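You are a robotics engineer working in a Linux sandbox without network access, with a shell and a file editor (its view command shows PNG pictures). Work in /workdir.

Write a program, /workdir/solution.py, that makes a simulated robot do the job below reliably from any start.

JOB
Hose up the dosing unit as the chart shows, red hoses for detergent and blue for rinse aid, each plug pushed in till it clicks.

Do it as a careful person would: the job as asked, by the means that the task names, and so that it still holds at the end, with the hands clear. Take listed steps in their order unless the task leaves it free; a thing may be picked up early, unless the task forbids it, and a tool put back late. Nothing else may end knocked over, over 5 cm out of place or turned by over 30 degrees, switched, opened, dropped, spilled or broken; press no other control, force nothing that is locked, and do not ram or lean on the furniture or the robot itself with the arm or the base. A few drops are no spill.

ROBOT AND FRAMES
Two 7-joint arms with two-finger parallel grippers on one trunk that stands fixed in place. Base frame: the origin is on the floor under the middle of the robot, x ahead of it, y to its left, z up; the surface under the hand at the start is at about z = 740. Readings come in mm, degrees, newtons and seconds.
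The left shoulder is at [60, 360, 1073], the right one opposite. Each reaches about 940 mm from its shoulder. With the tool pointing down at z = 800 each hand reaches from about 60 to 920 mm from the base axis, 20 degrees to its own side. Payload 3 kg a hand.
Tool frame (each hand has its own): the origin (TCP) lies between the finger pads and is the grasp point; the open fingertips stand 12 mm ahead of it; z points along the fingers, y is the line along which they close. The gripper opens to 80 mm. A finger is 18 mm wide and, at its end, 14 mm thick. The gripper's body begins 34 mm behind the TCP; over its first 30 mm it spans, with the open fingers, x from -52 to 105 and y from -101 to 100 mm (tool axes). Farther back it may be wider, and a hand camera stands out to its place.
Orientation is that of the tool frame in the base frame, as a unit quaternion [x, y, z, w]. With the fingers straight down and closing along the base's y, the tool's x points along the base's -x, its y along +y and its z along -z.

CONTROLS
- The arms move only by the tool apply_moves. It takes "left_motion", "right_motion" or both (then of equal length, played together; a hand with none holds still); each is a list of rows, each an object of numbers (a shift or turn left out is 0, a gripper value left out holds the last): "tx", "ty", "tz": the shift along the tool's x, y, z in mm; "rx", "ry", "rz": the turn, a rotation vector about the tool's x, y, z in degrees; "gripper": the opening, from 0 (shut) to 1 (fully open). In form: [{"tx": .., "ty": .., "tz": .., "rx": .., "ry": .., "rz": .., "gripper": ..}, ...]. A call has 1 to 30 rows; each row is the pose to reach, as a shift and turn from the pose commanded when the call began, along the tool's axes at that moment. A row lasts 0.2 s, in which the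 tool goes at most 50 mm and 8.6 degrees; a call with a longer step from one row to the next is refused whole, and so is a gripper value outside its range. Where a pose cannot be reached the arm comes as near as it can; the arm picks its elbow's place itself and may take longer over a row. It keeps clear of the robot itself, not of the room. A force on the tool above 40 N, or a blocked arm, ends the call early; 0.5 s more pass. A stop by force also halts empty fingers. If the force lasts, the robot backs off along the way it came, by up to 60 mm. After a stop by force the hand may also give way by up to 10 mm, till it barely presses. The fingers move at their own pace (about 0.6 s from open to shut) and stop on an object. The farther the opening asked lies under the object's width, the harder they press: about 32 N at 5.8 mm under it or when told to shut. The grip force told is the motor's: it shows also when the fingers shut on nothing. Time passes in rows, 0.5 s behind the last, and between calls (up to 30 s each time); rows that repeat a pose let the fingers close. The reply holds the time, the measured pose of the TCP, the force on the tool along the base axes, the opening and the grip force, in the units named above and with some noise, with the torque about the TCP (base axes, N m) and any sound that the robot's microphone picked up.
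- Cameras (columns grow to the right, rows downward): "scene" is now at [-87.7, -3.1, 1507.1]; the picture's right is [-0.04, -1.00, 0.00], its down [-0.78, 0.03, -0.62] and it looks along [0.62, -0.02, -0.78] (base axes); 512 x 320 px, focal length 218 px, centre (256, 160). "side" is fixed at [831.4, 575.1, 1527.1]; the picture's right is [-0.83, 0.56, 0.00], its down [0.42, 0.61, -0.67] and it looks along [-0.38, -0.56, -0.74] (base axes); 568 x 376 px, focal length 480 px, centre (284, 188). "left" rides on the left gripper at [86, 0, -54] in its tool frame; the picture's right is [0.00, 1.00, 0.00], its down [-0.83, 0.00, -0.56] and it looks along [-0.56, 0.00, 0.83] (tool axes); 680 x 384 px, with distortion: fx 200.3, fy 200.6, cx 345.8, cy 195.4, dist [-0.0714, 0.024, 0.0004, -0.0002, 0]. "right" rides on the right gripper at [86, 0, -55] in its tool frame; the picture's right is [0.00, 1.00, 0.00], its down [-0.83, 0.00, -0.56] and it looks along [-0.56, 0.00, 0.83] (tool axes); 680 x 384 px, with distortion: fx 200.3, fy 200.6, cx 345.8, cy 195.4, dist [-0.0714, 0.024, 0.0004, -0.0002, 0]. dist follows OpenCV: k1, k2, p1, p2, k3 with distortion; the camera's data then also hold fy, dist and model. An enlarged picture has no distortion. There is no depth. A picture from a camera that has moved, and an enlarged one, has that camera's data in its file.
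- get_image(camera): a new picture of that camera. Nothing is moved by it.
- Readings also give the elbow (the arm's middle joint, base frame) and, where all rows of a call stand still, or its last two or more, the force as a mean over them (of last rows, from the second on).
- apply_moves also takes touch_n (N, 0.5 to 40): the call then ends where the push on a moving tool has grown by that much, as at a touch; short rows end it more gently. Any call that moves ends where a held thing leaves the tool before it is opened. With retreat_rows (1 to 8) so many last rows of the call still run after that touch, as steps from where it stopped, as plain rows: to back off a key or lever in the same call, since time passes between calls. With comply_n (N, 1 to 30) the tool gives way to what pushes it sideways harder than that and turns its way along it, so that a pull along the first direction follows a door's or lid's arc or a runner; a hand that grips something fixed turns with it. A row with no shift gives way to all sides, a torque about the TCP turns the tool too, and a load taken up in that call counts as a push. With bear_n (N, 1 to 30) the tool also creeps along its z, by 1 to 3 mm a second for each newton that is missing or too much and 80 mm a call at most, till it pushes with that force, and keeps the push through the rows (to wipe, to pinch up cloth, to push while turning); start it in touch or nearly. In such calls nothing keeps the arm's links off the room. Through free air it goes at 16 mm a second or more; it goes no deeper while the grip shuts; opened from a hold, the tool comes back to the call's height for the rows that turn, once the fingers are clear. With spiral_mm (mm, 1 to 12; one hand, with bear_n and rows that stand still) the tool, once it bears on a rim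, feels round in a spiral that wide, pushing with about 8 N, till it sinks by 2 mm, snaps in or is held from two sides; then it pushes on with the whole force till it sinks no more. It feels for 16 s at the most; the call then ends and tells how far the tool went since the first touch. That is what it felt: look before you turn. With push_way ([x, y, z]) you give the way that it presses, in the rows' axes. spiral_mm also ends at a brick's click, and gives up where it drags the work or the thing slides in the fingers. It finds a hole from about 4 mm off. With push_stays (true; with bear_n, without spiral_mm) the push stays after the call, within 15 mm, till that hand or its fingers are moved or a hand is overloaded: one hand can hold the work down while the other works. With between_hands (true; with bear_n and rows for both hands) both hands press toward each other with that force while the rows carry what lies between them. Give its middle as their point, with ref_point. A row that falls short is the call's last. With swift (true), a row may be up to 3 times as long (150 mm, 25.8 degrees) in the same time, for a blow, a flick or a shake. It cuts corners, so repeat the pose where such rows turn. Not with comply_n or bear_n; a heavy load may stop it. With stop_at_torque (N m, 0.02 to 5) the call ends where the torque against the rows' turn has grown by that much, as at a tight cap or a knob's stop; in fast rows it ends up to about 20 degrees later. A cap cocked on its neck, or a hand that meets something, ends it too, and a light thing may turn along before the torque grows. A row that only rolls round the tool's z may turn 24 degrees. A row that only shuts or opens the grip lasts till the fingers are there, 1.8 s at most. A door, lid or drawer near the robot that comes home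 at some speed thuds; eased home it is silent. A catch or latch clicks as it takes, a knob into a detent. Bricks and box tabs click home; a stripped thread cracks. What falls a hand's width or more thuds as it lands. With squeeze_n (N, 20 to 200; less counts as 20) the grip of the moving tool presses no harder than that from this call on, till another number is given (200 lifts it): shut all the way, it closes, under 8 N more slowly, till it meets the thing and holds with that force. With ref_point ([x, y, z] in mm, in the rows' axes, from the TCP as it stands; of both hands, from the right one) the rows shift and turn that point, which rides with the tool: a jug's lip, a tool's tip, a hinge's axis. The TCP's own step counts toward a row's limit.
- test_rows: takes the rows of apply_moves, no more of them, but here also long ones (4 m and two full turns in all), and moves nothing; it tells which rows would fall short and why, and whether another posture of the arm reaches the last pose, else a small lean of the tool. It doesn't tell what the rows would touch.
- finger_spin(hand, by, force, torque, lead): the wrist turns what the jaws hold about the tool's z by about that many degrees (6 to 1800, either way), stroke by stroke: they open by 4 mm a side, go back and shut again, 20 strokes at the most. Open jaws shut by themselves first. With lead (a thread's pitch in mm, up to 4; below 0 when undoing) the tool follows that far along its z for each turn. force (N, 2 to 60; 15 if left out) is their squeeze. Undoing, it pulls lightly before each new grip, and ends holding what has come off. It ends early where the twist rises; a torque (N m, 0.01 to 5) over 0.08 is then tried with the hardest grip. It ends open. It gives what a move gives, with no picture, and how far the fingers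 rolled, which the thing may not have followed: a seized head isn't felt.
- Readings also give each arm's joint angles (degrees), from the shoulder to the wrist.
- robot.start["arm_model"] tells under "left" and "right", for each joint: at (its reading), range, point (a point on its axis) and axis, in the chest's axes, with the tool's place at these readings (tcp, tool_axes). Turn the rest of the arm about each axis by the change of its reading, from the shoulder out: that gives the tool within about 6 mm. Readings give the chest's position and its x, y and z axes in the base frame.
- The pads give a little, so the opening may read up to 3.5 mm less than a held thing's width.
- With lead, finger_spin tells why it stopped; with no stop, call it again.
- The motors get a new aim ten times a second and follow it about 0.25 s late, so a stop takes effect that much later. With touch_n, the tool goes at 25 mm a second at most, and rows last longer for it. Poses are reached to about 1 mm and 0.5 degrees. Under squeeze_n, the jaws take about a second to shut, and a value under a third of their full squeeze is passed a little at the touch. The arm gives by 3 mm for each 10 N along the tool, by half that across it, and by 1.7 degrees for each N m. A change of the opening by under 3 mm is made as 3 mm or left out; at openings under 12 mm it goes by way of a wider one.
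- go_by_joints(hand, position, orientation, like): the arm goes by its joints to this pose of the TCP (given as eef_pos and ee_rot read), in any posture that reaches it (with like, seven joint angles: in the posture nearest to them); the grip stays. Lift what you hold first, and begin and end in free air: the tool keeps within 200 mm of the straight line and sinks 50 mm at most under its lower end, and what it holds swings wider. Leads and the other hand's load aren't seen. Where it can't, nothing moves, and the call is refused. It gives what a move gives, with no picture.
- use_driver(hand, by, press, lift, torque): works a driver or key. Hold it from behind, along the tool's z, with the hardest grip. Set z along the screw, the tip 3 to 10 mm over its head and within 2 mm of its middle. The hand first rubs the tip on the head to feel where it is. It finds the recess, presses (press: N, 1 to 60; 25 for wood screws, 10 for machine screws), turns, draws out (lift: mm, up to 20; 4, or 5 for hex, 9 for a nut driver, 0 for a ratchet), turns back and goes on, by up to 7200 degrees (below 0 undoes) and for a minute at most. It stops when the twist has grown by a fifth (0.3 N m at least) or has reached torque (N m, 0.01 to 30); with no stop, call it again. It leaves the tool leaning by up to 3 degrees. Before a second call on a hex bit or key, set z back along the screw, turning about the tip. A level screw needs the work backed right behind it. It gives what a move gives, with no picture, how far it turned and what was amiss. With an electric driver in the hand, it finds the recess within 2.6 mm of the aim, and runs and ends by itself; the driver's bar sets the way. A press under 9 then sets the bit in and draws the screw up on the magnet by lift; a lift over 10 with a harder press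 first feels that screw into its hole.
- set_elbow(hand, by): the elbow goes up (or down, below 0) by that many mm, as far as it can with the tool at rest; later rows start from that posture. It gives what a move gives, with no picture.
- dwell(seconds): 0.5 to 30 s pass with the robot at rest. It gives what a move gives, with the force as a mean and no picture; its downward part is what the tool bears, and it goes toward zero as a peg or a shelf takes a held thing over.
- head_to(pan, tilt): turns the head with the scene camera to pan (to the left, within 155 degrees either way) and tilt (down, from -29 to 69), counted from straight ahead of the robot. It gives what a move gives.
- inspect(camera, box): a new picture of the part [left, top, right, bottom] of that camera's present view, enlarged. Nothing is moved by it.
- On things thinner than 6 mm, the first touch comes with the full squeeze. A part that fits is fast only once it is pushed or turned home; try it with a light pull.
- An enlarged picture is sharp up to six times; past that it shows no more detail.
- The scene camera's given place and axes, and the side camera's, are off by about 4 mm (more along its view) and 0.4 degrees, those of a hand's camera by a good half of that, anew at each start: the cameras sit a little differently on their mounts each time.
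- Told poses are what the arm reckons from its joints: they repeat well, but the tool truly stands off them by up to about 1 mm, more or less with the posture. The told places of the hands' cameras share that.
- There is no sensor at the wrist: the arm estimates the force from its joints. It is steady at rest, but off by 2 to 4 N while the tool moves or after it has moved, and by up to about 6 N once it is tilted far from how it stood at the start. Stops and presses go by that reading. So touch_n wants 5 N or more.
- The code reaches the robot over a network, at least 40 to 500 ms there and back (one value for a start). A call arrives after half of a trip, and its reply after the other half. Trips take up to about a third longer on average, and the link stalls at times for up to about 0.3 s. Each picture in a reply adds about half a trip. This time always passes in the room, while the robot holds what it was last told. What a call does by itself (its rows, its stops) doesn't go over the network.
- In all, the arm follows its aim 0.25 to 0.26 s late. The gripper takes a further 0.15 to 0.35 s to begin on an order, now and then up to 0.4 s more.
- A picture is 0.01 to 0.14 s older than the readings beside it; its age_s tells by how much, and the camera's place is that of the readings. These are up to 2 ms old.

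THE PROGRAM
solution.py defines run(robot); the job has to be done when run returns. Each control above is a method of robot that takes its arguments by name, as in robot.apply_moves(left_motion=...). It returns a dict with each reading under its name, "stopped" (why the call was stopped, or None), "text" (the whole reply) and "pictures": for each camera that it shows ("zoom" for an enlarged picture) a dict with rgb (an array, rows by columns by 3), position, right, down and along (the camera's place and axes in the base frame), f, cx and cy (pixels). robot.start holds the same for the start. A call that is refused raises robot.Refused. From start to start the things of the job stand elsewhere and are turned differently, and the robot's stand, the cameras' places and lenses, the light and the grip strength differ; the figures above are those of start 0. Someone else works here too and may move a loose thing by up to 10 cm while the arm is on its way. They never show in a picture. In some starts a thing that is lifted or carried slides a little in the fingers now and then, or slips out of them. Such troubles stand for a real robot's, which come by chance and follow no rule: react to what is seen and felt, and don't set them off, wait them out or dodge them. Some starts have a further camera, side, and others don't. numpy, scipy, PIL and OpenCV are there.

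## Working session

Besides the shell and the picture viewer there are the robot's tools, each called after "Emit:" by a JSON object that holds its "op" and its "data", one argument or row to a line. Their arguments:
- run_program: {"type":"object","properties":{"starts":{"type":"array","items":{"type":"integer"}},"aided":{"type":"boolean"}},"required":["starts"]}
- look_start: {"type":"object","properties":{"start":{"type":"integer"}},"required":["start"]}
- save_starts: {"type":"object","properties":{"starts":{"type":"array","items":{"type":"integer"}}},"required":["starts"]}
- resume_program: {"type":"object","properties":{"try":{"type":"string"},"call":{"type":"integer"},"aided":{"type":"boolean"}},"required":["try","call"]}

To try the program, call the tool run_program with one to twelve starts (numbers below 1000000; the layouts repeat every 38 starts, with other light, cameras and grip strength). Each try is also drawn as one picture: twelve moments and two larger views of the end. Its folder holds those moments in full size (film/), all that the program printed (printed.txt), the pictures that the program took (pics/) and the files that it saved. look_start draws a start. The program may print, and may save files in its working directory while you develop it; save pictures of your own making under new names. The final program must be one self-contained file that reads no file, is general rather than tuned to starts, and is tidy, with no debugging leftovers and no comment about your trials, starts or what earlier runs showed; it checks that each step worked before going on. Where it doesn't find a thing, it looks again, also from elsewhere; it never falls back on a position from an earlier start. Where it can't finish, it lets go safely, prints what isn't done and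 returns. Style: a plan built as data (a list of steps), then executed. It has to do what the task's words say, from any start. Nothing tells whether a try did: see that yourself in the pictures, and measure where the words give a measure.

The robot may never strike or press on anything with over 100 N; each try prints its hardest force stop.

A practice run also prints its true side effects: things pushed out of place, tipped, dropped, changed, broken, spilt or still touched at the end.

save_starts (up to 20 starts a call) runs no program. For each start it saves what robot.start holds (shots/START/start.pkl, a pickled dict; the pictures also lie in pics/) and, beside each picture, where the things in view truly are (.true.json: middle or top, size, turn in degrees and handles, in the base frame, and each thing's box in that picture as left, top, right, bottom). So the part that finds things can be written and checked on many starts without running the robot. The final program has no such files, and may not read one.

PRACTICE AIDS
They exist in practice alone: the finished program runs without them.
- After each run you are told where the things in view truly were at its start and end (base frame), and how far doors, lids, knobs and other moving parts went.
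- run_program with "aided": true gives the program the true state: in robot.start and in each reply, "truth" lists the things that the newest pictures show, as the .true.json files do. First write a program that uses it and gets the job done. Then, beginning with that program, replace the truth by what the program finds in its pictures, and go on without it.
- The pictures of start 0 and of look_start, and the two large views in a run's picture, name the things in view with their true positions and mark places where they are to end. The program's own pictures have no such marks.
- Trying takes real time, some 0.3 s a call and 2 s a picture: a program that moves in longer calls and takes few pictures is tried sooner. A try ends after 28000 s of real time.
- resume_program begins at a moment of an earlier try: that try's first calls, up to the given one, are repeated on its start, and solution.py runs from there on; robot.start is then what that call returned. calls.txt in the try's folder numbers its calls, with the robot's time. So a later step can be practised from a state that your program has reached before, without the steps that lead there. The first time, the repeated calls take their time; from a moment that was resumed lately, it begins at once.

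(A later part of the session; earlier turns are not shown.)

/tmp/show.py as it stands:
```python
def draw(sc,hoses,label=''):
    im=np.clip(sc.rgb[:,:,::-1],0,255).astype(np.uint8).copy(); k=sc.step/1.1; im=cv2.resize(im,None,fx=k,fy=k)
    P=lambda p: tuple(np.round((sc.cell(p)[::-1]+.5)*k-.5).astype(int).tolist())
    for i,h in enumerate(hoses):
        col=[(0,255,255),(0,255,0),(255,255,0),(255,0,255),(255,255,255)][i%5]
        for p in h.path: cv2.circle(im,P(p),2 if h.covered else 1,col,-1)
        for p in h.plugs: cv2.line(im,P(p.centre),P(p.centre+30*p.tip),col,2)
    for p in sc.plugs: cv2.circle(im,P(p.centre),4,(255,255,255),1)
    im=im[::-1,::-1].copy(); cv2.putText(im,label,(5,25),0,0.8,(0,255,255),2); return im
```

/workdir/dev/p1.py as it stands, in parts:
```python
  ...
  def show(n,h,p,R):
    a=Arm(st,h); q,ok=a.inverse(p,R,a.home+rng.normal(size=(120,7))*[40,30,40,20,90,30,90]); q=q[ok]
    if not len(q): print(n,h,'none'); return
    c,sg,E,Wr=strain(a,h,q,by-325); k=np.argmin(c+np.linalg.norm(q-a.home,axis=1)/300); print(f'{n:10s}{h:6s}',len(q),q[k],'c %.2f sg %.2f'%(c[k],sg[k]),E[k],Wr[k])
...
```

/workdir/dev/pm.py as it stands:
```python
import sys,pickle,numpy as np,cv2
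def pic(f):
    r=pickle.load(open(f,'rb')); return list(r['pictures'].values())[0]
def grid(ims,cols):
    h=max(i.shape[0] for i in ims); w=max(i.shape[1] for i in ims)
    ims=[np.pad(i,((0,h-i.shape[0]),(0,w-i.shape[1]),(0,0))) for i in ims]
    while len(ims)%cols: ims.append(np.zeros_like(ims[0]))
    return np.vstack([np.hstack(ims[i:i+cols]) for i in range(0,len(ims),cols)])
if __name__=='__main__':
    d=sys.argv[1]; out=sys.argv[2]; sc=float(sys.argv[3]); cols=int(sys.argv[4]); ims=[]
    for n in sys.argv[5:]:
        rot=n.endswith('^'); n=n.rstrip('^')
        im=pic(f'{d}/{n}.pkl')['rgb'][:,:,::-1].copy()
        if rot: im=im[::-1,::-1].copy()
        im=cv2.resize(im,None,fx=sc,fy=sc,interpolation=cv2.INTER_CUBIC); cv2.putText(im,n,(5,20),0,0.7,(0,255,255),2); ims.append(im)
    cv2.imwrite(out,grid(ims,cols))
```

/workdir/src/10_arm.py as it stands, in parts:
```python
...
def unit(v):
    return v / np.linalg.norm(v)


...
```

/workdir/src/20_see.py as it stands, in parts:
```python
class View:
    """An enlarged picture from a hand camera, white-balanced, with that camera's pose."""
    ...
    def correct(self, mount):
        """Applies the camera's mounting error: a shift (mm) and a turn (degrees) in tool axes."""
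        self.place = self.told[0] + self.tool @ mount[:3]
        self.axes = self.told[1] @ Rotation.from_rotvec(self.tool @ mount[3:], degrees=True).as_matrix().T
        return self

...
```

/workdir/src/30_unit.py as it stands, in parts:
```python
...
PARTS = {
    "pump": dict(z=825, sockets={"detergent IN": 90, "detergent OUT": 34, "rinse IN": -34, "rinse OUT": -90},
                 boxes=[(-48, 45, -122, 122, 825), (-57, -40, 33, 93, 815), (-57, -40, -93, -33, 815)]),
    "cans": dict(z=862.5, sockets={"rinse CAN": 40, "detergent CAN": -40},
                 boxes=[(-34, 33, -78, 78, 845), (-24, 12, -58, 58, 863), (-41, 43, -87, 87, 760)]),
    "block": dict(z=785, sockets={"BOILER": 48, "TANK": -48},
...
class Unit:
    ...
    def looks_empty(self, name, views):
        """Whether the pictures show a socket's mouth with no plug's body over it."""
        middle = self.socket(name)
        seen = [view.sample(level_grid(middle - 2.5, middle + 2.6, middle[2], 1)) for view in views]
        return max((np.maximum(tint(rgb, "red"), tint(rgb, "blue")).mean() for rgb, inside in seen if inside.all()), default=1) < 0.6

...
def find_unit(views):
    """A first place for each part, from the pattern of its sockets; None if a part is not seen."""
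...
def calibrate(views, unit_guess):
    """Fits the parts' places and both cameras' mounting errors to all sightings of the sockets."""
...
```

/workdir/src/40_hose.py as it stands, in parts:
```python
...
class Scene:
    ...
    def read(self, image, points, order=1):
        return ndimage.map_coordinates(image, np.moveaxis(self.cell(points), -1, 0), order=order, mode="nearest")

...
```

Emit:
{"op": "run_program", "data": {
  "starts": [1000,1001,1002,1003,1004,1005,1006,1007,1008,1009,1010,1011]
}}

```text
start 1000: the program ran to its end; ended at 541 s after 351 calls; force stops 0; side effects: none; picture: runs/027_start1000/film.png
truly, at the start (base frame, mm): red hose middle [303.0, 20.0, 744.0]; red hose plug middle [317.0, 284.0, 748.0], turned -65.0 degrees; red hose plug middle [290.0, -243.0, 748.0], turned -80.0 degrees; blue hose middle [339.0, -66.0, 744.0]; blue hose plug middle [337.0, 199.0, 748.0], turned -3.0 degrees; blue hose plug middle [358.0, -328.0, 748.0], turned 25.0 degrees; red hose middle [464.0, 17.0, 744.0]; red hose plug middle [441.0, 280.0, 748.0], turned -57.0 degrees; red hose plug middle [487.0, -246.0, 748.0], turned -74.0 degrees; blue hose middle [385.0, 16.0, 744.0]; blue hose plug middle [398.0, 280.0, 748.0], turned -82.0 degrees; blue hose plug middle [383.0, -248.0, 748.0], turned -86.0 degrees; blanking plug middle [558.0, -235.0, 798.0], turned 90.0 degrees; hose chart middle [730.0, -31.0, 903.0], turned -100.0 degrees; stacking post middle [378.0, 480.0, 785.0], turned 90.0 degrees; cross divider middle [535.0, 567.0, 771.0], turned -90.0 degrees
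truly, at the end (base frame, mm): red hose middle [568.0, 143.0, 984.0]; red hose plug middle [550.0, 245.0, 875.0], turned 144.0 degrees; red hose plug middle [548.0, 110.0, 838.0], turned -10.0 degrees; blue hose middle [603.0, -155.0, 936.0]; blue hose plug middle [548.0, -70.0, 838.0], turned -175.0 degrees; blue hose plug middle [558.0, -187.0, 798.0], turned 26.0 degrees; red hose middle [578.0, -122.0, 921.0]; red hose plug middle [548.0, 54.0, 838.0], turned 95.0 degrees; red hose plug middle [558.0, -283.0, 798.0], turned 35.0 degrees; blue hose middle [557.0, 140.0, 965.0]; blue hose plug middle [550.0, 325.0, 875.0], turned 141.0 degrees; blue hose plug middle [548.0, -14.0, 838.0], turned -10.0 degrees; blanking plug middle [558.0, -236.0, 798.0], turned 90.0 degrees; hose chart middle [730.0, -31.0, 903.0], turned -100.0 degrees; stacking post middle [378.0, 480.0, 785.0], turned 90.0 degrees
Trying anew: a plug has shifted in the fingers.
All four hoses have clicked in and are seen in their sockets.

start 1001: the program ran to its end; ended at 627 s after 417 calls; force stops 0; side effects: none; picture: runs/027_start1001/film.png
truly, at the start (base frame, mm): red hose middle [284.0, -47.0, 744.0]; red hose plug middle [291.0, 217.0, 748.0], turned -63.0 degrees; red hose plug middle [278.0, -310.0, 748.0], turned -80.0 degrees; blue hose middle [449.0, -138.0, 744.0]; blue hose plug middle [476.0, 125.0, 748.0], turned 36.0 degrees; blue hose plug middle [405.0, -398.0, 748.0], turned 41.0 degrees; red hose middle [407.0, 9.0, 748.0]; red hose plug middle [433.0, 271.0, 748.0], turned -112.0 degrees; red hose plug middle [372.0, -252.0, 748.0], turned 26.0 degrees; blue hose middle [394.0, 137.0, 744.0]; blue hose plug middle [374.0, 400.0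, 748.0], turned -76.0 degrees; blue hose plug middle [420.0, -126.0, 748.0], turned -87.0 degrees; blanking plug middle [558.0, -235.0, 798.0], turned 90.0 degrees; hose chart middle [740.0, 100.0, 903.0], turned -94.0 degrees; stacking post middle [378.0, 480.0, 785.0], turned 90.0 degrees
truly, at the end (base frame, mm): red hose middle [577.0, 144.0, 981.0]; red hose plug middle [550.0, 245.0, 875.0], turned 145.0 degrees; red hose plug middle [548.0, 110.0, 838.0], turned -10.0 degrees; blue hose middle [555.0, 145.0, 961.0]; blue hose plug middle [550.0, 325.0, 875.0], turned 52.0 degrees; blue hose plug middle [548.0, -14.0, 838.0], turned -10.0 degrees; red hose middle [589.0, -125.0, 919.0]; red hose plug middle [548.0, 54.0, 838.0], turned -175.0 degrees; red hose plug middle [558.0, -283.0, 798.0], turned 35.0 degrees; blue hose middle [616.0, -152.0, 925.0]; blue hose plug middle [548.0, -70.0, 838.0], turned -175.0 degrees; blue hose plug middle [558.0, -187.0, 798.0], turned 25.0 degrees; blanking plug middle [558.0, -235.0, 798.0], turned 90.0 degrees; hose chart middle [740.0, 100.0, 903.0], turned -94.0 degrees; stacking post middle [378.0, 480.0, 785.0], turned 90.0 degrees
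All four hoses have clicked in and are seen in their sockets.

start 1002: the program ran to its end; ended at 546 s after 326 calls; force stops 0; side effects: none; picture: runs/027_start1002/film.png
truly, at the start (base frame, mm): red hose middle [318.0, 98.0, 744.0]; red hose plug middle [320.0, 362.0, 748.0], turned -62.0 degrees; red hose plug middle [315.0, -165.0, 748.0], turned -80.0 degrees; blue hose middle [359.0, -8.0, 744.0]; blue hose plug middle [361.0, 256.0, 748.0], turned -62.0 degrees; blue hose plug middle [357.0, -272.0, 748.0], turned -79.0 degrees; red hose middle [447.0, -52.0, 744.0]; red hose plug middle [474.0, 211.0, 748.0], turned -68.0 degrees; red hose plug middle [421.0, -314.0, 748.0], turned -85.0 degrees; blue hose middle [417.0, 68.0, 744.0]; blue hose plug middle [409.0, 331.0, 748.0], turned -60.0 degrees; blue hose plug middle [424.0, -195.0, 748.0], turned -77.0 degrees; blanking plug middle [558.0, -235.0, 798.0], turned 90.0 degrees; stacking post middle [378.0, 480.0, 785.0], turned 90.0 degrees; hose chart middle [778.0, 25.0, 903.0], turned -83.0 degrees; stacking post middle [378.0, 538.0, 785.0], turned 90.0 degrees
truly, at the end (base frame, mm): red hose middle [565.0, 143.0, 985.0]; red hose plug middle [550.0, 245.0, 875.0], turned 145.0 degrees; red hose plug middle [548.0, 110.0, 838.0], turned -10.0 degrees; blue hose middle [623.0, -150.0, 919.0]; blue hose plug middle [548.0, -70.0, 838.0], turned -175.0 degrees; blue hose plug middle [558.0, -187.0, 798.0], turned 25.0 degrees; red hose middle [593.0, -127.0, 914.0]; red hose plug middle [548.0, 54.0, 838.0], turned 95.0 degrees; red hose plug middle [558.0, -283.0, 798.0], turned 35.0 degrees; blue hose middle [548.0, 143.0, 962.0]; blue hose plug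 middle [550.0, 325.0, 875.0], turned 52.0 degrees; blue hose plug middle [549.0, -14.0, 838.0], turned -10.0 degrees; blanking plug middle [558.0, -235.0, 798.0], turned 90.0 degrees; stacking post middle [378.0, 480.0, 785.0], turned 90.0 degrees; hose chart middle [778.0, 25.0, 903.0], turned -83.0 degrees
All four hoses have clicked in and are seen in their sockets.

start 1003: the program ran to its end; ended at 556 s after 321 calls; force stops 0; side effects: none; picture: runs/027_start1003/film.png
truly, at the start (base frame, mm): red hose middle [277.0, 90.0, 744.0]; red hose plug middle [279.0, 354.0, 748.0], turned -62.0 degrees; red hose plug middle [274.0, -173.0, 748.0], turned -79.0 degrees; blue hose middle [308.0, -27.0, 744.0]; blue hose plug middle [334.0, 236.0, 748.0], turned -67.0 degrees; blue hose plug middle [283.0, -289.0, 748.0], turned -84.0 degrees; red hose middle [456.0, 33.0, 744.0]; red hose plug middle [467.0, 297.0, 748.0], turned -64.0 degrees; red hose plug middle [446.0, -230.0, 748.0], turned -81.0 degrees; blue hose middle [352.0, 55.0, 744.0]; blue hose plug middle [383.0, 317.0, 748.0], turned -69.0 degrees; blue hose plug middle [320.0, -207.0, 748.0], turned -86.0 degrees; blanking plug middle [558.0, -235.0, 798.0], turned 90.0 degrees; hose chart middle [792.0, -68.0, 903.0], turned -97.0 degrees; cross divider middle [585.0, 567.0, 771.0], turned -90.0 degrees; cross divider middle [535.0, 567.0, 771.0], turned -90.0 degrees
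truly, at the end (base frame, mm): red hose middle [574.0, 144.0, 982.0]; red hose plug middle [550.0, 245.0, 875.0], turned 145.0 degrees; red hose plug middle [548.0, 110.0, 838.0], turned -10.0 degrees; blue hose middle [598.0, -156.0, 938.0]; blue hose plug middle [548.0, -70.0, 838.0], turned -175.0 degrees; blue hose plug middle [558.0, -187.0, 798.0], turned 24.0 degrees; red hose middle [576.0, -124.0, 925.0]; red hose plug middle [547.0, 54.0, 838.0], turned -175.0 degrees; red hose plug middle [558.0, -283.0, 798.0], turned 35.0 degrees; blue hose middle [562.0, 140.0, 964.0]; blue hose plug middle [550.0, 325.0, 875.0], turned 142.0 degrees; blue hose plug middle [548.0, -14.0, 838.0], turned -10.0 degrees; blanking plug middle [558.0, -235.0, 798.0], turned 90.0 degrees; stacking post middle [378.0, 480.0, 785.0], turned 90.0 degrees; hose chart middle [792.0, -68.0, 903.0], turned -97.0 degrees
All four hoses have clicked in and are seen in their sockets.

start 1004: the program ran to its end; ended at 682 s after 435 calls; force stops 0; side effects: none; picture: runs/027_start1004/film.png
truly, at the start (base frame, mm): red hose middle [278.0, -54.0, 744.0]; red hose plug middle [282.0, 209.0, 748.0], turned -63.0 degrees; red hose plug middle [275.0, -318.0, 748.0], turned -80.0 degrees; blue hose middle [329.0, -55.0, 744.0]; blue hose plug middle [343.0, 208.0, 748.0], turned -65.0 degrees; blue hose plug middle [316.0, -319.0, 748.0], turned -82.0 degrees; red hose middle [466.0, -168.0, 745.0]; red hose plug middle [436.0, 91.0, 751.0], turned 2.0 degrees; red hose plug middle [518.0, -426.0, 748.0], turned -132.0 degrees; blue hose middle [424.0, 69.0, 745.0]; blue hose plug middle [424.0, 332.0, 748.0], turned -99.0 degrees; blue hose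 plug middle [414.0, -192.0, 748.0], turned 53.0 degrees; blanking plug middle [558.0, -285.0, 798.0], turned 90.0 degrees; hose chart middle [774.0, 91.0, 903.0], turned -92.0 degrees; stacking post middle [378.0, 430.0, 785.0], turned 90.0 degrees; stacking post middle [378.0, 488.0, 785.0], turned 90.0 degrees
truly, at the end (base frame, mm): red hose middle [570.0, 93.0, 983.0]; red hose plug middle [550.0, 195.0, 875.0], turned 144.0 degrees; red hose plug middle [548.0, 60.0, 838.0], turned -10.0 degrees; blue hose middle [624.0, -199.0, 918.0]; blue hose plug middle [548.0, -120.0, 838.0], turned -176.0 degrees; blue hose plug middle [558.0, -237.0, 798.0], turned 25.0 degrees; red hose middle [594.0, -174.0, 913.0]; red hose plug middle [548.0, 4.0, 838.0], turned 95.0 degrees; red hose plug middle [558.0, -333.0, 798.0], turned 36.0 degrees; blue hose middle [559.0, 87.0, 963.0]; blue hose plug middle [550.0, 275.0, 875.0], turned 141.0 degrees; blue hose plug middle [549.0, -64.0, 838.0], turned -10.0 degrees; blanking plug middle [558.0, -285.0, 798.0], turned 90.0 degrees; hose chart middle [774.0, 91.0, 903.0], turned -92.0 degrees; stacking post middle [378.0, 430.0, 785.0], turned 90.0 degrees
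All four hoses have clicked in and are seen in their sockets.

start 1005: the program ran to its end; ended at 559 s after 323 calls; force stops 0; side effects: none; picture: runs/027_start1005/film.png
truly, at the start (base frame, mm): red hose middle [329.0, 76.0, 744.0]; red hose plug middle [340.0, 337.0, 748.0], turned -3.0 degrees; red hose plug middle [334.0, -186.0, 748.0], turned 38.0 degrees; blue hose middle [380.0, -62.0, 744.0]; blue hose plug middle [352.0, 200.0, 748.0], turned -32.0 degrees; blue hose plug middle [378.0, -326.0, 748.0], turned -57.0 degrees; red hose middle [450.0, -110.0, 745.0]; red hose plug middle [443.0, 153.0, 749.0], turned 91.0 degrees; red hose plug middle [457.0, -373.0, 748.0], turned -65.0 degrees; blue hose middle [448.0, 82.0, 744.0]; blue hose plug middle [403.0, 342.0, 748.0], turned -62.0 degrees; blue hose plug middle [493.0, -177.0, 748.0], turned -63.0 degrees; blanking plug middle [558.0, -235.0, 798.0], turned 90.0 degrees; hose chart middle [701.0, -42.0, 903.0], turned -94.0 degrees; stacking post middle [378.0, 480.0, 785.0], turned 90.0 degrees; stacking post middle [378.0, 538.0, 785.0], turned 90.0 degrees
truly, at the end (base frame, mm): red hose middle [577.0, 120.0, 958.0]; red hose plug middle [550.0, 245.0, 875.0], turned 145.0 degrees; red hose plug middle [548.0, 110.0, 838.0], turned -10.0 degrees; blue hose middle [614.0, -151.0, 928.0]; blue hose plug middle [548.0, -70.0, 838.0], turned -175.0 degrees; blue hose plug middle [558.0, -187.0, 798.0], turned 25.0 degrees; red hose middle [587.0, -124.0, 921.0]; red hose plug middle [548.0, 54.0, 838.0], turned -175.0 degrees; red hose plug middle [558.0, -283.0, 798.0], turned 35.0 degrees; blue hose middle [578.0, 138.0, 959.0]; blue hose plug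 middle [550.0, 325.0, 875.0], turned 142.0 degrees; blue hose plug middle [548.0, -14.0, 838.0], turned -100.0 degrees; blanking plug middle [558.0, -235.0, 798.0], turned 90.0 degrees; hose chart middle [701.0, -42.0, 903.0], turned -94.0 degrees; stacking post middle [378.0, 480.0, 785.0], turned 90.0 degrees
All four hoses have clicked in and are seen in their sockets.

start 1006: the program ran to its end; ended at 1817 s after 972 calls; force stops 0; side effects: du hose a on the floor; du hose b on the floor; picture: runs/027_start1006/film.png
truly, at the start (base frame, mm): red hose middle [350.0, 126.0, 744.0]; red hose plug middle [351.0, 389.0, 748.0], turned -73.0 degrees; red hose plug middle [360.0, -138.0, 748.0], turned -81.0 degrees; blue hose middle [312.0, -47.0, 744.0]; blue hose plug middle [321.0, 216.0, 748.0], turned -79.0 degrees; blue hose plug middle [303.0, -311.0, 748.0], turned -87.0 degrees; red hose middle [459.0, -47.0, 744.0]; red hose plug middle [477.0, 216.0, 748.0], turned -66.0 degrees; red hose plug middle [441.0, -310.0, 748.0], turned -83.0 degrees; blue hose middle [405.0, 69.0, 744.0]; blue hose plug middle [421.0, 332.0, 748.0], turned -66.0 degrees; blue hose plug middle [389.0, -194.0, 748.0], turned -81.0 degrees; blanking plug middle [558.0, -235.0, 798.0], turned 90.0 degrees; hose chart middle [745.0, -82.0, 903.0], turned -100.0 degrees; cross divider middle [585.0, 567.0, 771.0], turned -90.0 degrees; stacking post middle [378.0, 480.0, 785.0], turned 90.0 degrees
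truly, at the end (base frame, mm): red hose middle [559.0, 144.0, 986.0]; red hose plug middle [550.0, 245.0, 875.0], turned 144.0 degrees; red hose plug middle [548.0, 110.0, 838.0], turned -10.0 degrees; blue hose middle [463.0, -114.0, 854.0]; blue hose plug middle [547.0, -70.0, 838.0], turned 96.0 degrees; blue hose plug middle [558.0, -187.0, 798.0], turned 115.0 degrees; red hose middle [593.0, -126.0, 916.0]; red hose plug middle [548.0, 54.0, 838.0], turned -175.0 degrees; red hose plug middle [558.0, -283.0, 798.0], turned 35.0 degrees; blue hose middle [277.0, 474.0, 6.0]; blue hose plug middle [337.0, 323.0, 8.0], turned 77.0 degrees; blue hose plug middle [146.0, 372.0, 12.0], turned 87.0 degrees; blanking plug middle [558.0, -235.0, 798.0], turned 90.0 degrees; hose chart middle [745.0, -82.0, 903.0], turned -100.0 degrees; stacking post middle [378.0, 480.0, 785.0], turned 90.0 degrees
Trying anew: a finger came down on something.
No hose can be taken as seen from here.
No hose can be taken as seen from here.
No hose can be taken as seen from here.
No hose can be taken as seen from here.
No hose can be taken as seen from here.
No hose can be taken as seen from here.
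Not done: the blue hose between rinse CAN and rinse IN.

start 1007: the program ran to its end; ended at 764 s after 480 calls; force stops 0; side effects: none; picture: runs/027_start1007/film.png
truly, at the start (base frame, mm): red hose middle [281.0, 117.0, 744.0]; red hose plug middle [278.0, 380.0, 748.0], turned -61.0 degrees; red hose plug middle [283.0, -147.0, 748.0], turned -79.0 degrees; blue hose middle [371.0, -44.0, 744.0]; blue hose plug middle [341.0, 218.0, 748.0], turned -55.0 degrees; blue hose plug middle [402.0, -305.0, 748.0], turned -72.0 degrees; red hose middle [467.0, -92.0, 744.0]; red hose plug middle [467.0, 172.0, 748.0], turned -62.0 degrees; red hose plug middle [466.0, -355.0, 748.0], turned -79.0 degrees; blue hose middle [398.0, 131.0, 744.0]; blue hose plug middle [381.0, 394.0, 748.0], turned -58.0 degrees; blue hose plug middle [416.0, -132.0, 748.0], turned -75.0 degrees; blanking plug middle [558.0, -235.0, 798.0], turned 90.0 degrees; hose chart middle [749.0, 81.0, 903.0], turned -103.0 degrees; stacking post middle [378.0, 480.0, 785.0], turned 90.0 degrees; stacking post middle [378.0, 538.0, 785.0], turned 90.0 degrees
truly, at the end (base frame, mm): red hose middle [621.0, 140.0, 943.0]; red hose plug middle [550.0, 245.0, 875.0], turned 145.0 degrees; red hose plug middle [548.0, 110.0, 838.0], turned -10.0 degrees; blue hose middle [626.0, -148.0, 917.0]; blue hose plug middle [548.0, -70.0, 838.0], turned -176.0 degrees; blue hose plug middle [558.0, -187.0, 798.0], turned 25.0 degrees; red hose middle [594.0, -122.0, 911.0]; red hose plug middle [548.0, 54.0, 838.0], turned 95.0 degrees; red hose plug middle [558.0, -283.0, 798.0], turned 35.0 degrees; blue hose middle [570.0, 136.0, 961.0]; blue hose plug middle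 [550.0, 325.0, 875.0], turned 142.0 degrees; blue hose plug middle [548.0, -14.0, 838.0], turned -10.0 degrees; blanking plug middle [558.0, -235.0, 798.0], turned 90.0 degrees; hose chart middle [750.0, 80.0, 903.0], turned -102.0 degrees; stacking post middle [378.0, 480.0, 785.0], turned 90.0 degrees
Trying anew: a plug has shifted in the fingers.
All four hoses have clicked in and are seen in their sockets.

start 1008: the program ran to its end; ended at 682 s after 385 calls; force stops 0; side effects: none; picture: runs/027_start1008/film.png
truly, at the start (base frame, mm): red hose middle [377.0, 76.0, 746.0]; red hose plug middle [451.0, 330.0, 748.0], turned -76.0 degrees; red hose plug middle [302.0, -177.0, 748.0], turned 57.0 degrees; blue hose middle [348.0, -87.0, 744.0]; blue hose plug middle [320.0, 173.0, 748.0], turned 45.0 degrees; blue hose plug middle [367.0, -347.0, 748.0], turned 71.0 degrees; red hose middle [470.0, -120.0, 744.0]; red hose plug middle [431.0, 142.0, 748.0], turned -59.0 degrees; red hose plug middle [511.0, -381.0, 748.0], turned -47.0 degrees; blue hose middle [429.0, 12.0, 746.0]; blue hose plug middle [381.0, 272.0, 748.0], turned 71.0 degrees; blue hose plug middle [469.0, -249.0, 748.0], turned -76.0 degrees; blanking plug middle [558.0, -235.0, 798.0], turned 90.0 degrees; hose chart middle [752.0, 18.0, 903.0], turned -90.0 degrees; stacking post middle [378.0, 480.0, 785.0], turned 90.0 degrees; stacking post middle [378.0, 538.0, 785.0], turned 90.0 degrees
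truly, at the end (base frame, mm): red hose middle [578.0, -123.0, 921.0]; red hose plug middle [548.0, 54.0, 838.0], turned 95.0 degrees; red hose plug middle [558.0, -283.0, 798.0], turned 35.0 degrees; blue hose middle [603.0, -155.0, 936.0]; blue hose plug middle [548.0, -70.0, 838.0], turned -175.0 degrees; blue hose plug middle [558.0, -187.0, 798.0], turned 25.0 degrees; red hose middle [609.0, 146.0, 962.0]; red hose plug middle [550.0, 245.0, 875.0], turned 145.0 degrees; red hose plug middle [548.0, 110.0, 838.0], turned -11.0 degrees; blue hose middle [576.0, 137.0, 960.0]; blue hose plug middle [550.0, 325.0, 875.0], turned 142.0 degrees; blue hose plug middle [548.0, -14.0, 838.0], turned -10.0 degrees; blanking plug middle [558.0, -235.0, 798.0], turned 90.0 degrees; hose chart middle [752.0, 18.0, 903.0], turned -90.0 degrees; stacking post middle [378.0, 480.0, 785.0], turned 90.0 degrees
All four hoses have clicked in and are seen in their sockets.

start 1009: the program ran to its end; ended at 497 s after 333 calls; force stops 0; side effects: none; picture: runs/027_start1009/film.png
truly, at the start (base frame, mm): red hose middle [303.0, 55.0, 744.0]; red hose plug middle [286.0, 318.0, 748.0], turned -58.0 degrees; red hose plug middle [321.0, -208.0, 748.0], turned -75.0 degrees; blue hose middle [358.0, -40.0, 744.0]; blue hose plug middle [315.0, 221.0, 748.0], turned -53.0 degrees; blue hose plug middle [400.0, -300.0, 748.0], turned -70.0 degrees; red hose middle [479.0, -78.0, 744.0]; red hose plug middle [470.0, 186.0, 748.0], turned -60.0 degrees; red hose plug middle [487.0, -341.0, 748.0], turned -77.0 degrees; blue hose middle [446.0, 74.0, 744.0]; blue hose plug middle [478.0, 335.0, 748.0], turned -69.0 degrees; blue hose plug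 middle [414.0, -188.0, 748.0], turned -86.0 degrees; blanking plug middle [558.0, -235.0, 798.0], turned 90.0 degrees; hose chart middle [762.0, -4.0, 903.0], turned -94.0 degrees; stacking post middle [378.0, 480.0, 785.0], turned 90.0 degrees; cross divider middle [535.0, 567.0, 771.0], turned -90.0 degrees
truly, at the end (base frame, mm): red hose middle [585.0, 143.0, 978.0]; red hose plug middle [550.0, 245.0, 875.0], turned 145.0 degrees; red hose plug middle [548.0, 110.0, 838.0], turned -10.0 degrees; blue hose middle [611.0, -152.0, 930.0]; blue hose plug middle [548.0, -70.0, 838.0], turned -175.0 degrees; blue hose plug middle [558.0, -187.0, 798.0], turned 25.0 degrees; red hose middle [585.0, -124.0, 922.0]; red hose plug middle [548.0, 54.0, 838.0], turned -175.0 degrees; red hose plug middle [558.0, -283.0, 798.0], turned 36.0 degrees; blue hose middle [560.0, 146.0, 960.0]; blue hose plug middle [550.0, 325.0, 875.0], turned 51.0 degrees; blue hose plug middle [548.0, -14.0, 838.0], turned -10.0 degrees; blanking plug middle [558.0, -235.0, 798.0], turned 90.0 degrees; stacking post middle [378.0, 480.0, 785.0], turned 90.0 degrees; hose chart middle [762.0, -4.0, 903.0], turned -94.0 degrees
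All four hoses have clicked in and are seen in their sockets.

start 1010: the program ran to its end; ended at 607 s after 345 calls; force stops 0; side effects: none; picture: runs/027_start1010/film.png
truly, at the start (base frame, mm): red hose middle [323.0, 110.0, 744.0]; red hose plug middle [310.0, 373.0, 748.0], turned -59.0 degrees; red hose plug middle [336.0, -153.0, 748.0], turned -76.0 degrees; blue hose middle [477.0, 81.0, 744.0]; blue hose plug middle [471.0, 345.0, 748.0], turned -80.0 degrees; blue hose plug middle [490.0, -183.0, 748.0], turned -80.0 degrees; red hose middle [437.0, -43.0, 744.0]; red hose plug middle [438.0, 220.0, 748.0], turned -63.0 degrees; red hose plug middle [436.0, -307.0, 748.0], turned -78.0 degrees; blue hose middle [386.0, 11.0, 744.0]; blue hose plug middle [398.0, 274.0, 748.0], turned -64.0 degrees; blue hose plug middle [374.0, -252.0, 748.0], turned -82.0 degrees; blanking plug middle [558.0, -235.0, 798.0], turned 90.0 degrees; hose chart middle [729.0, 81.0, 903.0], turned -85.0 degrees; stacking post middle [378.0, 480.0, 785.0], turned 90.0 degrees; cross divider middle [585.0, 567.0, 771.0], turned -90.0 degrees
truly, at the end (base frame, mm): red hose middle [565.0, 143.0, 985.0]; red hose plug middle [550.0, 245.0, 875.0], turned 145.0 degrees; red hose plug middle [548.0, 110.0, 838.0], turned -10.0 degrees; blue hose middle [546.0, 144.0, 962.0]; blue hose plug middle [550.0, 325.0, 875.0], turned 52.0 degrees; blue hose plug middle [548.0, -14.0, 838.0], turned -9.0 degrees; red hose middle [593.0, -124.0, 915.0]; red hose plug middle [548.0, 54.0, 838.0], turned 95.0 degrees; red hose plug middle [558.0, -283.0, 798.0], turned 35.0 degrees; blue hose middle [622.0, -147.0, 921.0]; blue hose plug middle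 [548.0, -70.0, 838.0], turned -175.0 degrees; blue hose plug middle [558.0, -187.0, 798.0], turned 25.0 degrees; blanking plug middle [559.0, -235.0, 798.0], turned 90.0 degrees; hose chart middle [729.0, 81.0, 903.0], turned -85.0 degrees; stacking post middle [378.0, 480.0, 785.0], turned 90.0 degrees
All four hoses have clicked in and are seen in their sockets.

start 1011: the program ran to its end; ended at 879 s after 600 calls; force stops 1, the hardest at 40 N; side effects: none; picture: runs/027_start1011/film.png
truly, at the start (base frame, mm): red hose middle [294.0, 136.0, 744.0]; red hose plug middle [294.0, 399.0, 748.0], turned -62.0 degrees; red hose plug middle [294.0, -128.0, 748.0], turned -79.0 degrees; blue hose middle [447.0, -124.0, 744.0]; blue hose plug middle [483.0, 137.0, 748.0], turned 34.0 degrees; blue hose plug middle [407.0, -383.0, 748.0], turned 33.0 degrees; red hose middle [416.0, -35.0, 746.0]; red hose plug middle [413.0, 229.0, 748.0], turned -90.0 degrees; red hose plug middle [457.0, -294.0, 749.0], turned 114.0 degrees; blue hose middle [446.0, 145.0, 744.0]; blue hose plug middle [491.0, 403.0, 748.0], turned 45.0 degrees; blue hose plug middle [377.0, -106.0, 748.0], turned -93.0 degrees; blanking plug middle [558.0, -235.0, 798.0], turned 90.0 degrees; hose chart middle [743.0, -58.0, 903.0], turned -105.0 degrees; stacking post middle [378.0, 480.0, 785.0], turned 90.0 degrees; stacking post middle [378.0, 538.0, 785.0], turned 90.0 degrees
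truly, at the end (base frame, mm): red hose middle [585.0, 142.0, 977.0]; red hose plug middle [550.0, 245.0, 875.0], turned 145.0 degrees; red hose plug middle [548.0, 110.0, 838.0], turned -9.0 degrees; blue hose middle [616.0, -149.0, 926.0]; blue hose plug middle [548.0, -70.0, 838.0], turned -175.0 degrees; blue hose plug middle [558.0, -187.0, 798.0], turned 25.0 degrees; red hose middle [590.0, -122.0, 919.0]; red hose plug middle [548.0, 54.0, 838.0], turned -175.0 degrees; red hose plug middle [558.0, -283.0, 798.0], turned 36.0 degrees; blue hose middle [570.0, 141.0, 962.0]; blue hose plug middle [550.0, 325.0, 875.0], turned 142.0 degrees; blue hose plug middle [548.0, -14.0, 838.0], turned -10.0 degrees; blanking plug middle [558.0, -235.0, 798.0], turned 90.0 degrees; hose chart middle [743.0, -58.0, 903.0], turned -105.0 degrees; stacking post middle [378.0, 480.0, 785.0], turned 90.0 degrees
Trying anew: a finger came down on something.
All four hoses have clicked in and are seen in their sockets.
```

View /workdir/runs/027_start1006/film.png

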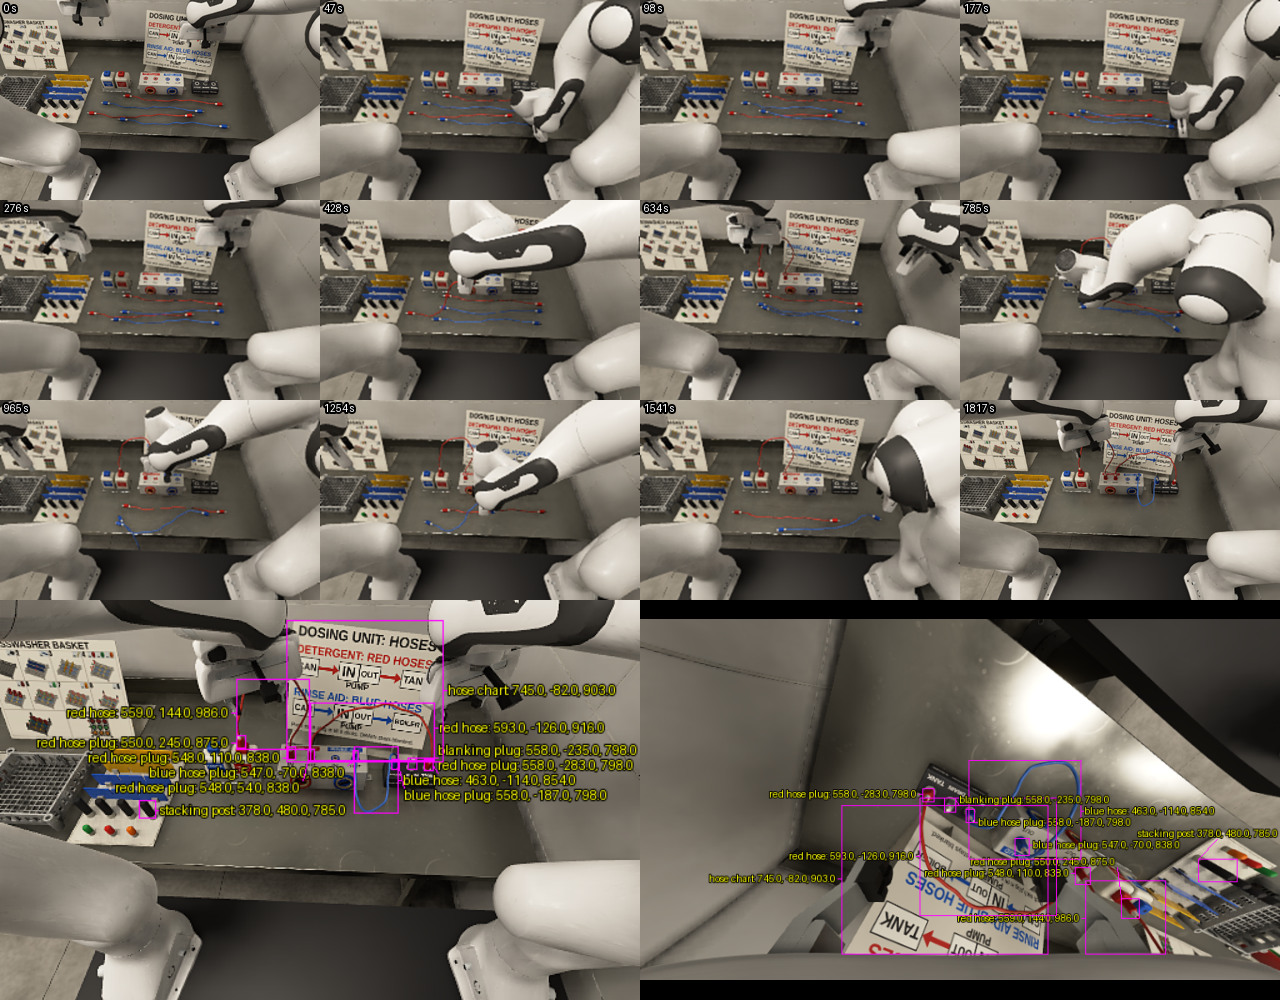

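```bash
cd /workdir/runs/027_start1006 && ls . film | head -40; ls pics | wc -l; ls pics | head -20; wc -l calls.txt; head -5 calls.txt | cut -c1-300; cat ../../dev/mj.py; cat ../../dev/hook.py ../../dev/show.py
```

```text
.:
calls.txt
film
film.png
pics
printed.txt
solution.py

film:
00_0s.png
01_47s.png
02_98s.png
03_177s.png
04_276s.png
05_428s.png
06_634s.png
07_785s.png
08_965s.png
09_1254s.png
10_1541s.png
11_1817s.png
312
000_left.json
000_left.png
000_right.json
000_right.png
000_scene.json
000_scene.png
000_side.json
000_side.png
002_zoom.json
002_zoom.png
003_zoom.json
003_zoom.png
006_zoom.json
006_zoom.png
007_zoom.json
007_zoom.png
008_zoom.json
008_zoom.png
009_zoom.json
009_zoom.png
970 calls.txt
1 2.2 s apply_moves
2 2.6 s inspect
3 3.2 s inspect
4 6.9 s apply_moves
5 7.3 s inspect
import sys,glob,cv2; sys.path.insert(0,'/workdir/dev'); from pm import grid
d,w,cols=sys.argv[1],int(sys.argv[2]),int(sys.argv[3]); fs=sorted(f for p in sys.argv[4:] for f in glob.glob(f'/workdir/runs/{d}/{p}')); ims=[]
for f in fs:
    im=cv2.imread(f); im=cv2.resize(im,(w,im.shape[0]*w//im.shape[1]),interpolation=cv2.INTER_AREA); cv2.putText(im,f.split('/')[-2][4:]+' '+f.split('/')[-1][:-4] if '*' in d else f.split('/')[-1][:-4],(4,16),0,0.5,(0,255,255),1); ims.append(im)
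cv2.imwrite('/workdir/view/a.png',grid(ims,cols)); print(len(ims))


# ---- dev instrumentation
import pickle, traceback
np.set_printoptions(precision=1,suppress=True,linewidth=200)
_log=open('log.txt','w'); _n=[0]; _calls=[0]
def LOG(*a): print(*a,file=_log,flush=True)
def _save(name,rgb,flip=False):
    _n[0]+=1; im=np.clip(rgb[:,:,::-1],0,255).astype(np.uint8)
    cv2.imwrite('d%02d_%s.jpg'%(_n[0],name.replace(' ','_')),im[::-1,::-1] if flip else im)
_call=Rig.call
def _logged(s,control,**k):
    _calls[0]+=1
    try: r=_call(s,control,**k)
    except s.robot.Refused as e: LOG('  #%d REFUSED'%_calls[0],control,str(e)[:200]); raise
    if control in('inspect','get_image'): return r
    hs=[h for h in HANDS if h+'_motion' in k or k.get('hand')==h]
    LOG('  #%d %.0fs'%(_calls[0],r['time']),control[:5],*['%s %s q%s g%.1f F%s'%(h[0],s.pose(h)[0],s.joints(h).astype(int),s.gap(h),vec(*r[h+'_force']).astype(int)) for h in hs],[x for x in k if x in('touch_n','bear_n')] or '',(r['stopped'] or '')[:110],*[l for l in r['text'].split('\n') if 'heard' in l or 'since' in l or 'short' in l])
    return r
Rig.call=_logged
def _wrap(cls,name,before=None,after=None):
    f=getattr(cls,name)
    def g(s,*a,**k):
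        LOG(name,*[x if isinstance(x,(str,int,float)) else (x.target,x.tip,x.width,x.style) if isinstance(x,Grasp) else x.target if isinstance(x,Rake) else x if isinstance(x,dict) else '' for x in a])
        if before: before(s,*a)
        r=f(s,*a,**k)
        if after: after(s,r,*a)
        return r
    setattr(cls,name,g)
def _side(s,name):
    if 'side' in s.rig.robot.start['pictures']:
        c=s.rig.robot.start['pictures']['side']; Q=(s.dosing.at(-90,0,850)-c['position']); u=c['cx']+c['f']*(Q@c['right'])/(Q@c['along']); v=c['cy']+c['f']*(Q@c['down'])/(Q@c['along'])
        l=int(np.clip(u-200,0,568-400)); t=int(np.clip(v-135,0,376-265))
        _save(name,s.rig.call('inspect',camera='side',box=[l,t,l+400,t+265])['pictures']['zoom']['rgb'])
    else: _save(name,s.rig.call('inspect',camera='scene',box=[130,50,400,219])['pictures']['zoom']['rgb'])
def _surveyed(s,r,*a):
    T=s.table; sc=T.scene; H=T.hoses; _n[0]+=1; s._k=_n[0]; cv2.imwrite('d%02d_top.jpg'%_n[0],draw(sc,H,'',T.crossings))
    pickle.dump(([dict(v.__dict__,rgb=np.clip(v.rgb,0,255).astype(np.uint8)) for v in sc.views],s.dosing.poses,s.dosing.plugged),open('s%02d.pkl'%_n[0],'wb'))
    LOG('   hoses',[(h.colour,sum(c.under is h for c in T.crossings),[(p.centre-s.dosing.at(0,0,0))[:2].round().tolist()+[round(p.angle)] for p in h.plugs]) for h in H])
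def _moved(s,m):
    T=s.table; cv2.imwrite('d%02d_top.jpg'%s._k,draw(T.scene,T.hoses,'R' if m.end is None else 'H' if m.pivot is None else 'S',T.crossings,m)); _ev.append('R' if m.end is None else 'H' if m.pivot is None else 'S')
_ev=[]
_wrap(Job,'survey',after=_surveyed)
_wrap(Job,'rearrange',before=_moved)
_wrap(Job,'locate_unit',after=lambda s,r:LOG({k:(v[0],round(v[1],2)) for k,v in s.dosing.poses.items()},s.rig.mounts))
_wrap(Job,'look_closely',after=lambda s,r,h,g:LOG('   corrected',r.target-g.target,r.tip))
_wrap(Job,'connect',before=lambda s,st,h:_ev.append(str(PLAN.index(st))))
_wrap(Job,'recover',before=lambda s:_ev.append('!'))
_wrap(Job,'unplug',before=lambda s,*a:_ev.append('u'))
for _k in('take','hang','swing_over','plug_in','let_go','park','rake_out','advance'): _wrap(Job,_k)
_run=run
def run(robot):
    try: _run(robot)
    except Exception as e:
        LOG(traceback.format_exc()); print('EXC',repr(e)[:150])
    print(''.join(_ev))
def draw(sc,hoses,label='',crossings=(),move=None):
    im=np.clip(sc.rgb[:,:,::-1],0,255).astype(np.uint8).copy(); k=sc.step/1.1; im=cv2.resize(im,None,fx=k,fy=k)
    P=lambda p: tuple(np.round((sc.cell(p)[::-1]+.5)*k-.5).astype(int).tolist())
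    cols=[(0,255,255),(0,255,0),(255,255,0),(255,0,255),(255,255,255)]*3
    for h,col in zip(hoses,cols):
        for p in h.line[::2]: cv2.circle(im,P(p),1,col,-1)
        for p in h.plugs: cv2.line(im,P(p.centre),P(p.centre+30*p.tip),col,2)
    for c in crossings: cv2.circle(im,P(c.point),9,cols[hoses.index(c.top)],2)
    if move is not None:
        cv2.drawMarker(im,P(move.grasp.target),(0,165,255),1,22,2)
        if move.end: cv2.arrowedLine(im,P(move.end.target-525*move.end.tip if move.pivot is None else move.pivot),P(move.end.target),(0,165,255),2,tipLength=.03)
    im=im[::-1,::-1].copy(); cv2.putText(im,label,(5,25),0,0.8,(0,255,255),2); return im
```

```bash
cd /workdir && cat dev/lib.py; cat runs/027_start1006/pics/002_zoom.json; cat dev/v6.py; cat dev/z3.py; awk '{print $4}' runs/027_start1006/calls.txt | sort | uniq -c
```

```text
import sys,pickle,glob,time; sys.path.insert(0,'/workdir/dev')
for f in sorted(glob.glob('/workdir/src/*.py')): exec(compile(open(f).read(),f,'exec'))
from pm import grid
np.set_printoptions(precision=1,suppress=True,linewidth=200)
def mk(d):
    v=View.__new__(View); v.__dict__.update(d); v.rgb=v.rgb.astype(np.float32); return v
def bgr(v): return np.clip(v[::-1,::-1,::-1],0,255).astype(np.uint8).copy()
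{"position": [431.3, 163.3, 1155.2], "right": [0.0005, 1.0, 0.0015], "down": [0.9437, -0.0009, 0.3305], "along": [0.3305, 0.0013, -0.9437], "f": 304.9, "cx": 340.1, "cy": 300.5, "age_s": 0.027}exec(open('dev/lib.py').read()); exec(open('dev/show.py').read())
st=pickle.load(open('shots/0/start.pkl','rb')); SH={h:Arm(st,h) for h in HANDS}; ims=[]
for f in sys.argv[1:]:
    vs,po,pl=pickle.load(open('runs/%s.pkl'%f,'rb'))
    vs=[mk(v) for v in vs]; u=Unit(po); u.plugged=pl; sc=Scene(vs,u,u.at(-345,-600,0),u.at(20,450,0),1.5); H=sc.find_hoses(); t=time.time(); C=[]; info=[]
    for a,b in itertools.combinations(H,2):
        for p,n in meetings(a,b):
            g=Scene(vs,u,p-45,p+45,0.6); da,db=g.dimming(a,p),g.dimming(b,p); C.append(Crossing(*((a,b) if da<db else (b,a)),p,a.colour!=b.colour and n<35 and min(da,db)<.45)); info.append('%.2f/%.2f'%(da,db))
    W=[s['colour'] for s in PLAN if any(n not in pl for _,n,_ in s['ends']) and pl.issuperset(s['waits_for'])]
    T=Table(sc,H,C,SH,W,[]); M=sorted(T.moves(),key=lambda m:m.cost)
    print(f,len(H),W,[int(T.is_ready(h)) for h in H],info,'now %.1f'%T.disorder(H,C),['%.1f%s'%(m.cost,'R' if m.end is None else 'H' if m.pivot is None else 'S') for m in M[:5]],M and (M[0].hand,getattr(M[0].grasp,'style','')))
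    ims.append(cv2.resize(draw(sc,H,f,C,M[0] if M else None),None,fx=.66,fy=.66,interpolation=cv2.INTER_AREA))
cv2.imwrite('view/a.png',grid(ims,3))
exec(open('dev/lib.py').read())
ims=[]
for f in sys.argv[1:]:
    f,yc=f.split(':'); yc=float(yc)
    vs,po,pl=pickle.load(open('runs/%s.pkl'%f,'rb')); vs=[mk(v) for v in vs]; u=Unit(po); u.plugged=pl
    sc=Scene(vs,u,u.at(-345,-600,0),u.at(20,450,0),1.5); H=sc.find_hoses()
    P=np.vstack([h.line for h in H])-u.at(0,0,0); xc=np.median(P[abs(P[:,1]-yc)<100,0])
    g=Scene(vs,u,u.at(xc-45,yc-180,0),u.at(xc+45,yc+180,0),.4); b=bgr(g.rgb*1.4); cols=[(0,255,255),(0,255,0),(255,255,255),(255,0,255),(0,128,255)]
    px=lambda p:(int(b.shape[1]-1-g.cell(p)[1]),int(b.shape[0]-1-g.cell(p)[0]))
    for h,c in zip(H,cols):
        for p in h.line: cv2.circle(b,px(p),2,c,-1)
    for a,c in itertools.combinations(H,2):
        for p,n in meetings(a,c):
            k=Scene(vs,u,p-45,p+45,0.6); da,dc=k.dimming(a,p),k.dimming(c,p); cv2.circle(b,px(p),16,cols[H.index(a if da<dc else c)],1)
            if a.colour==c.colour: cv2.putText(b,'%.2f/%.2f'%(min(da,dc),max(da,dc)),(px(p)[0]-30,px(p)[1]+40),0,.5,(255,255,255),1)
    cv2.putText(b,f,(5,215),0,.5,(0,255,255),1); ims.append(b)
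cv2.imwrite('view/a.png',grid(ims,2))
    399 apply_moves
     13 dwell
    406 go_by_joints
    152 inspect
```

```bash
cd /workdir && cat > dev/rb.py <<'P'
# rebuild surveys of a final-build run from its pics: python dev/rb.py RUN
exec(open('dev/lib.py').read()); exec(open('dev/show.py').read()); import json
d='runs/'+sys.argv[1]
def load(f):
    J=json.load(open(f[:-3]+'json')); J['rgb']=cv2.imread(f)[:,:,::-1]; return J
fs=sorted(glob.glob(d+'/pics/*_zoom.png'),key=lambda f:int(f.split('/')[-1].split('_')[0]))
calls={int(l.split()[0]):l.split() for l in open(d+'/calls.txt')}
P=[(int(f.split('/')[-1].split('_')[0]),load(f)) for f in fs]
def view(J,hand):
    ax=np.array([J[k] for k in('right','down','along')]); L=np.array([[0,1,0],[-.83,0,-.56],[-.56,0,.83]]); L=np.array([unit(r) for r in L]); return View(J,hand,ax.T@L)
guess=find_unit([view(P[0][1],'left'),view(P[1][1],'right')])
u,mounts=calibrate([view(J,h) for (_,J),h in zip(P[2:14],['left','left','right','right']*3)],guess)
k=0; ims=[]
for (n,a),(m,b) in zip(P[14:],P[15:]):
    if m==n+1 and abs(a['f']-P[0][1]['f'])<.2 and abs(b['f']-P[1][1]['f'])<.2:
        k+=1; vs=[view(a,'left').correct(mounts['left']),view(b,'right').correct(mounts['right'])]
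        u.plugged={s for p in PARTS for s in PARTS[p]['sockets'] if not u.looks_empty(s,vs)}
        pickle.dump(([dict(v.__dict__,rgb=np.clip(v.rgb,0,255).astype(np.uint8)) for v in vs],u.poses,u.plugged),open(d+'/s%02d.pkl'%k,'wb'))
        print(k,n,calls[n][1],len(u.plugged),end=' | ')
P
python dev/rb.py 027_start1006
```

```text
1 25 32.5 0 | 2 68 114.3 0 | 3 111 197.2 0 | 4 145 264.7 0 | 5 182 336.1 0 | 6 218 407.2 0 | 7 254 472.3 0 | 8 284 525.6 0 | 9 348 650.5 2 | 10 383 712.2 2 | 11 404 751.8 2 | 12 434 809.9 2 | 13 466 869.9 2 | 14 488 916.1 2 | 15 555 1038.4 2 | 16 575 1072.5 2 | 17 607 1135.4 2 | 18 636 1192.9 2 | 19 683 1287.1 2 | 20 715 1339.7 2 | 21 747 1400.7 2 | 22 777 1458.1 2 | 23 810 1520.8 2 | 24 829 1558.7 2 | 25 858 1613.7 2 | 26 893 1682.5 2 | 27 956 1797.5 4 | Traceback (most recent call last):
  File "/workdir/dev/rb.py", line 19, in <module>
    print(k,n,calls[n][1],len(u.plugged),end=' | ')
              ~~~~~^^^
KeyError: 1015
```

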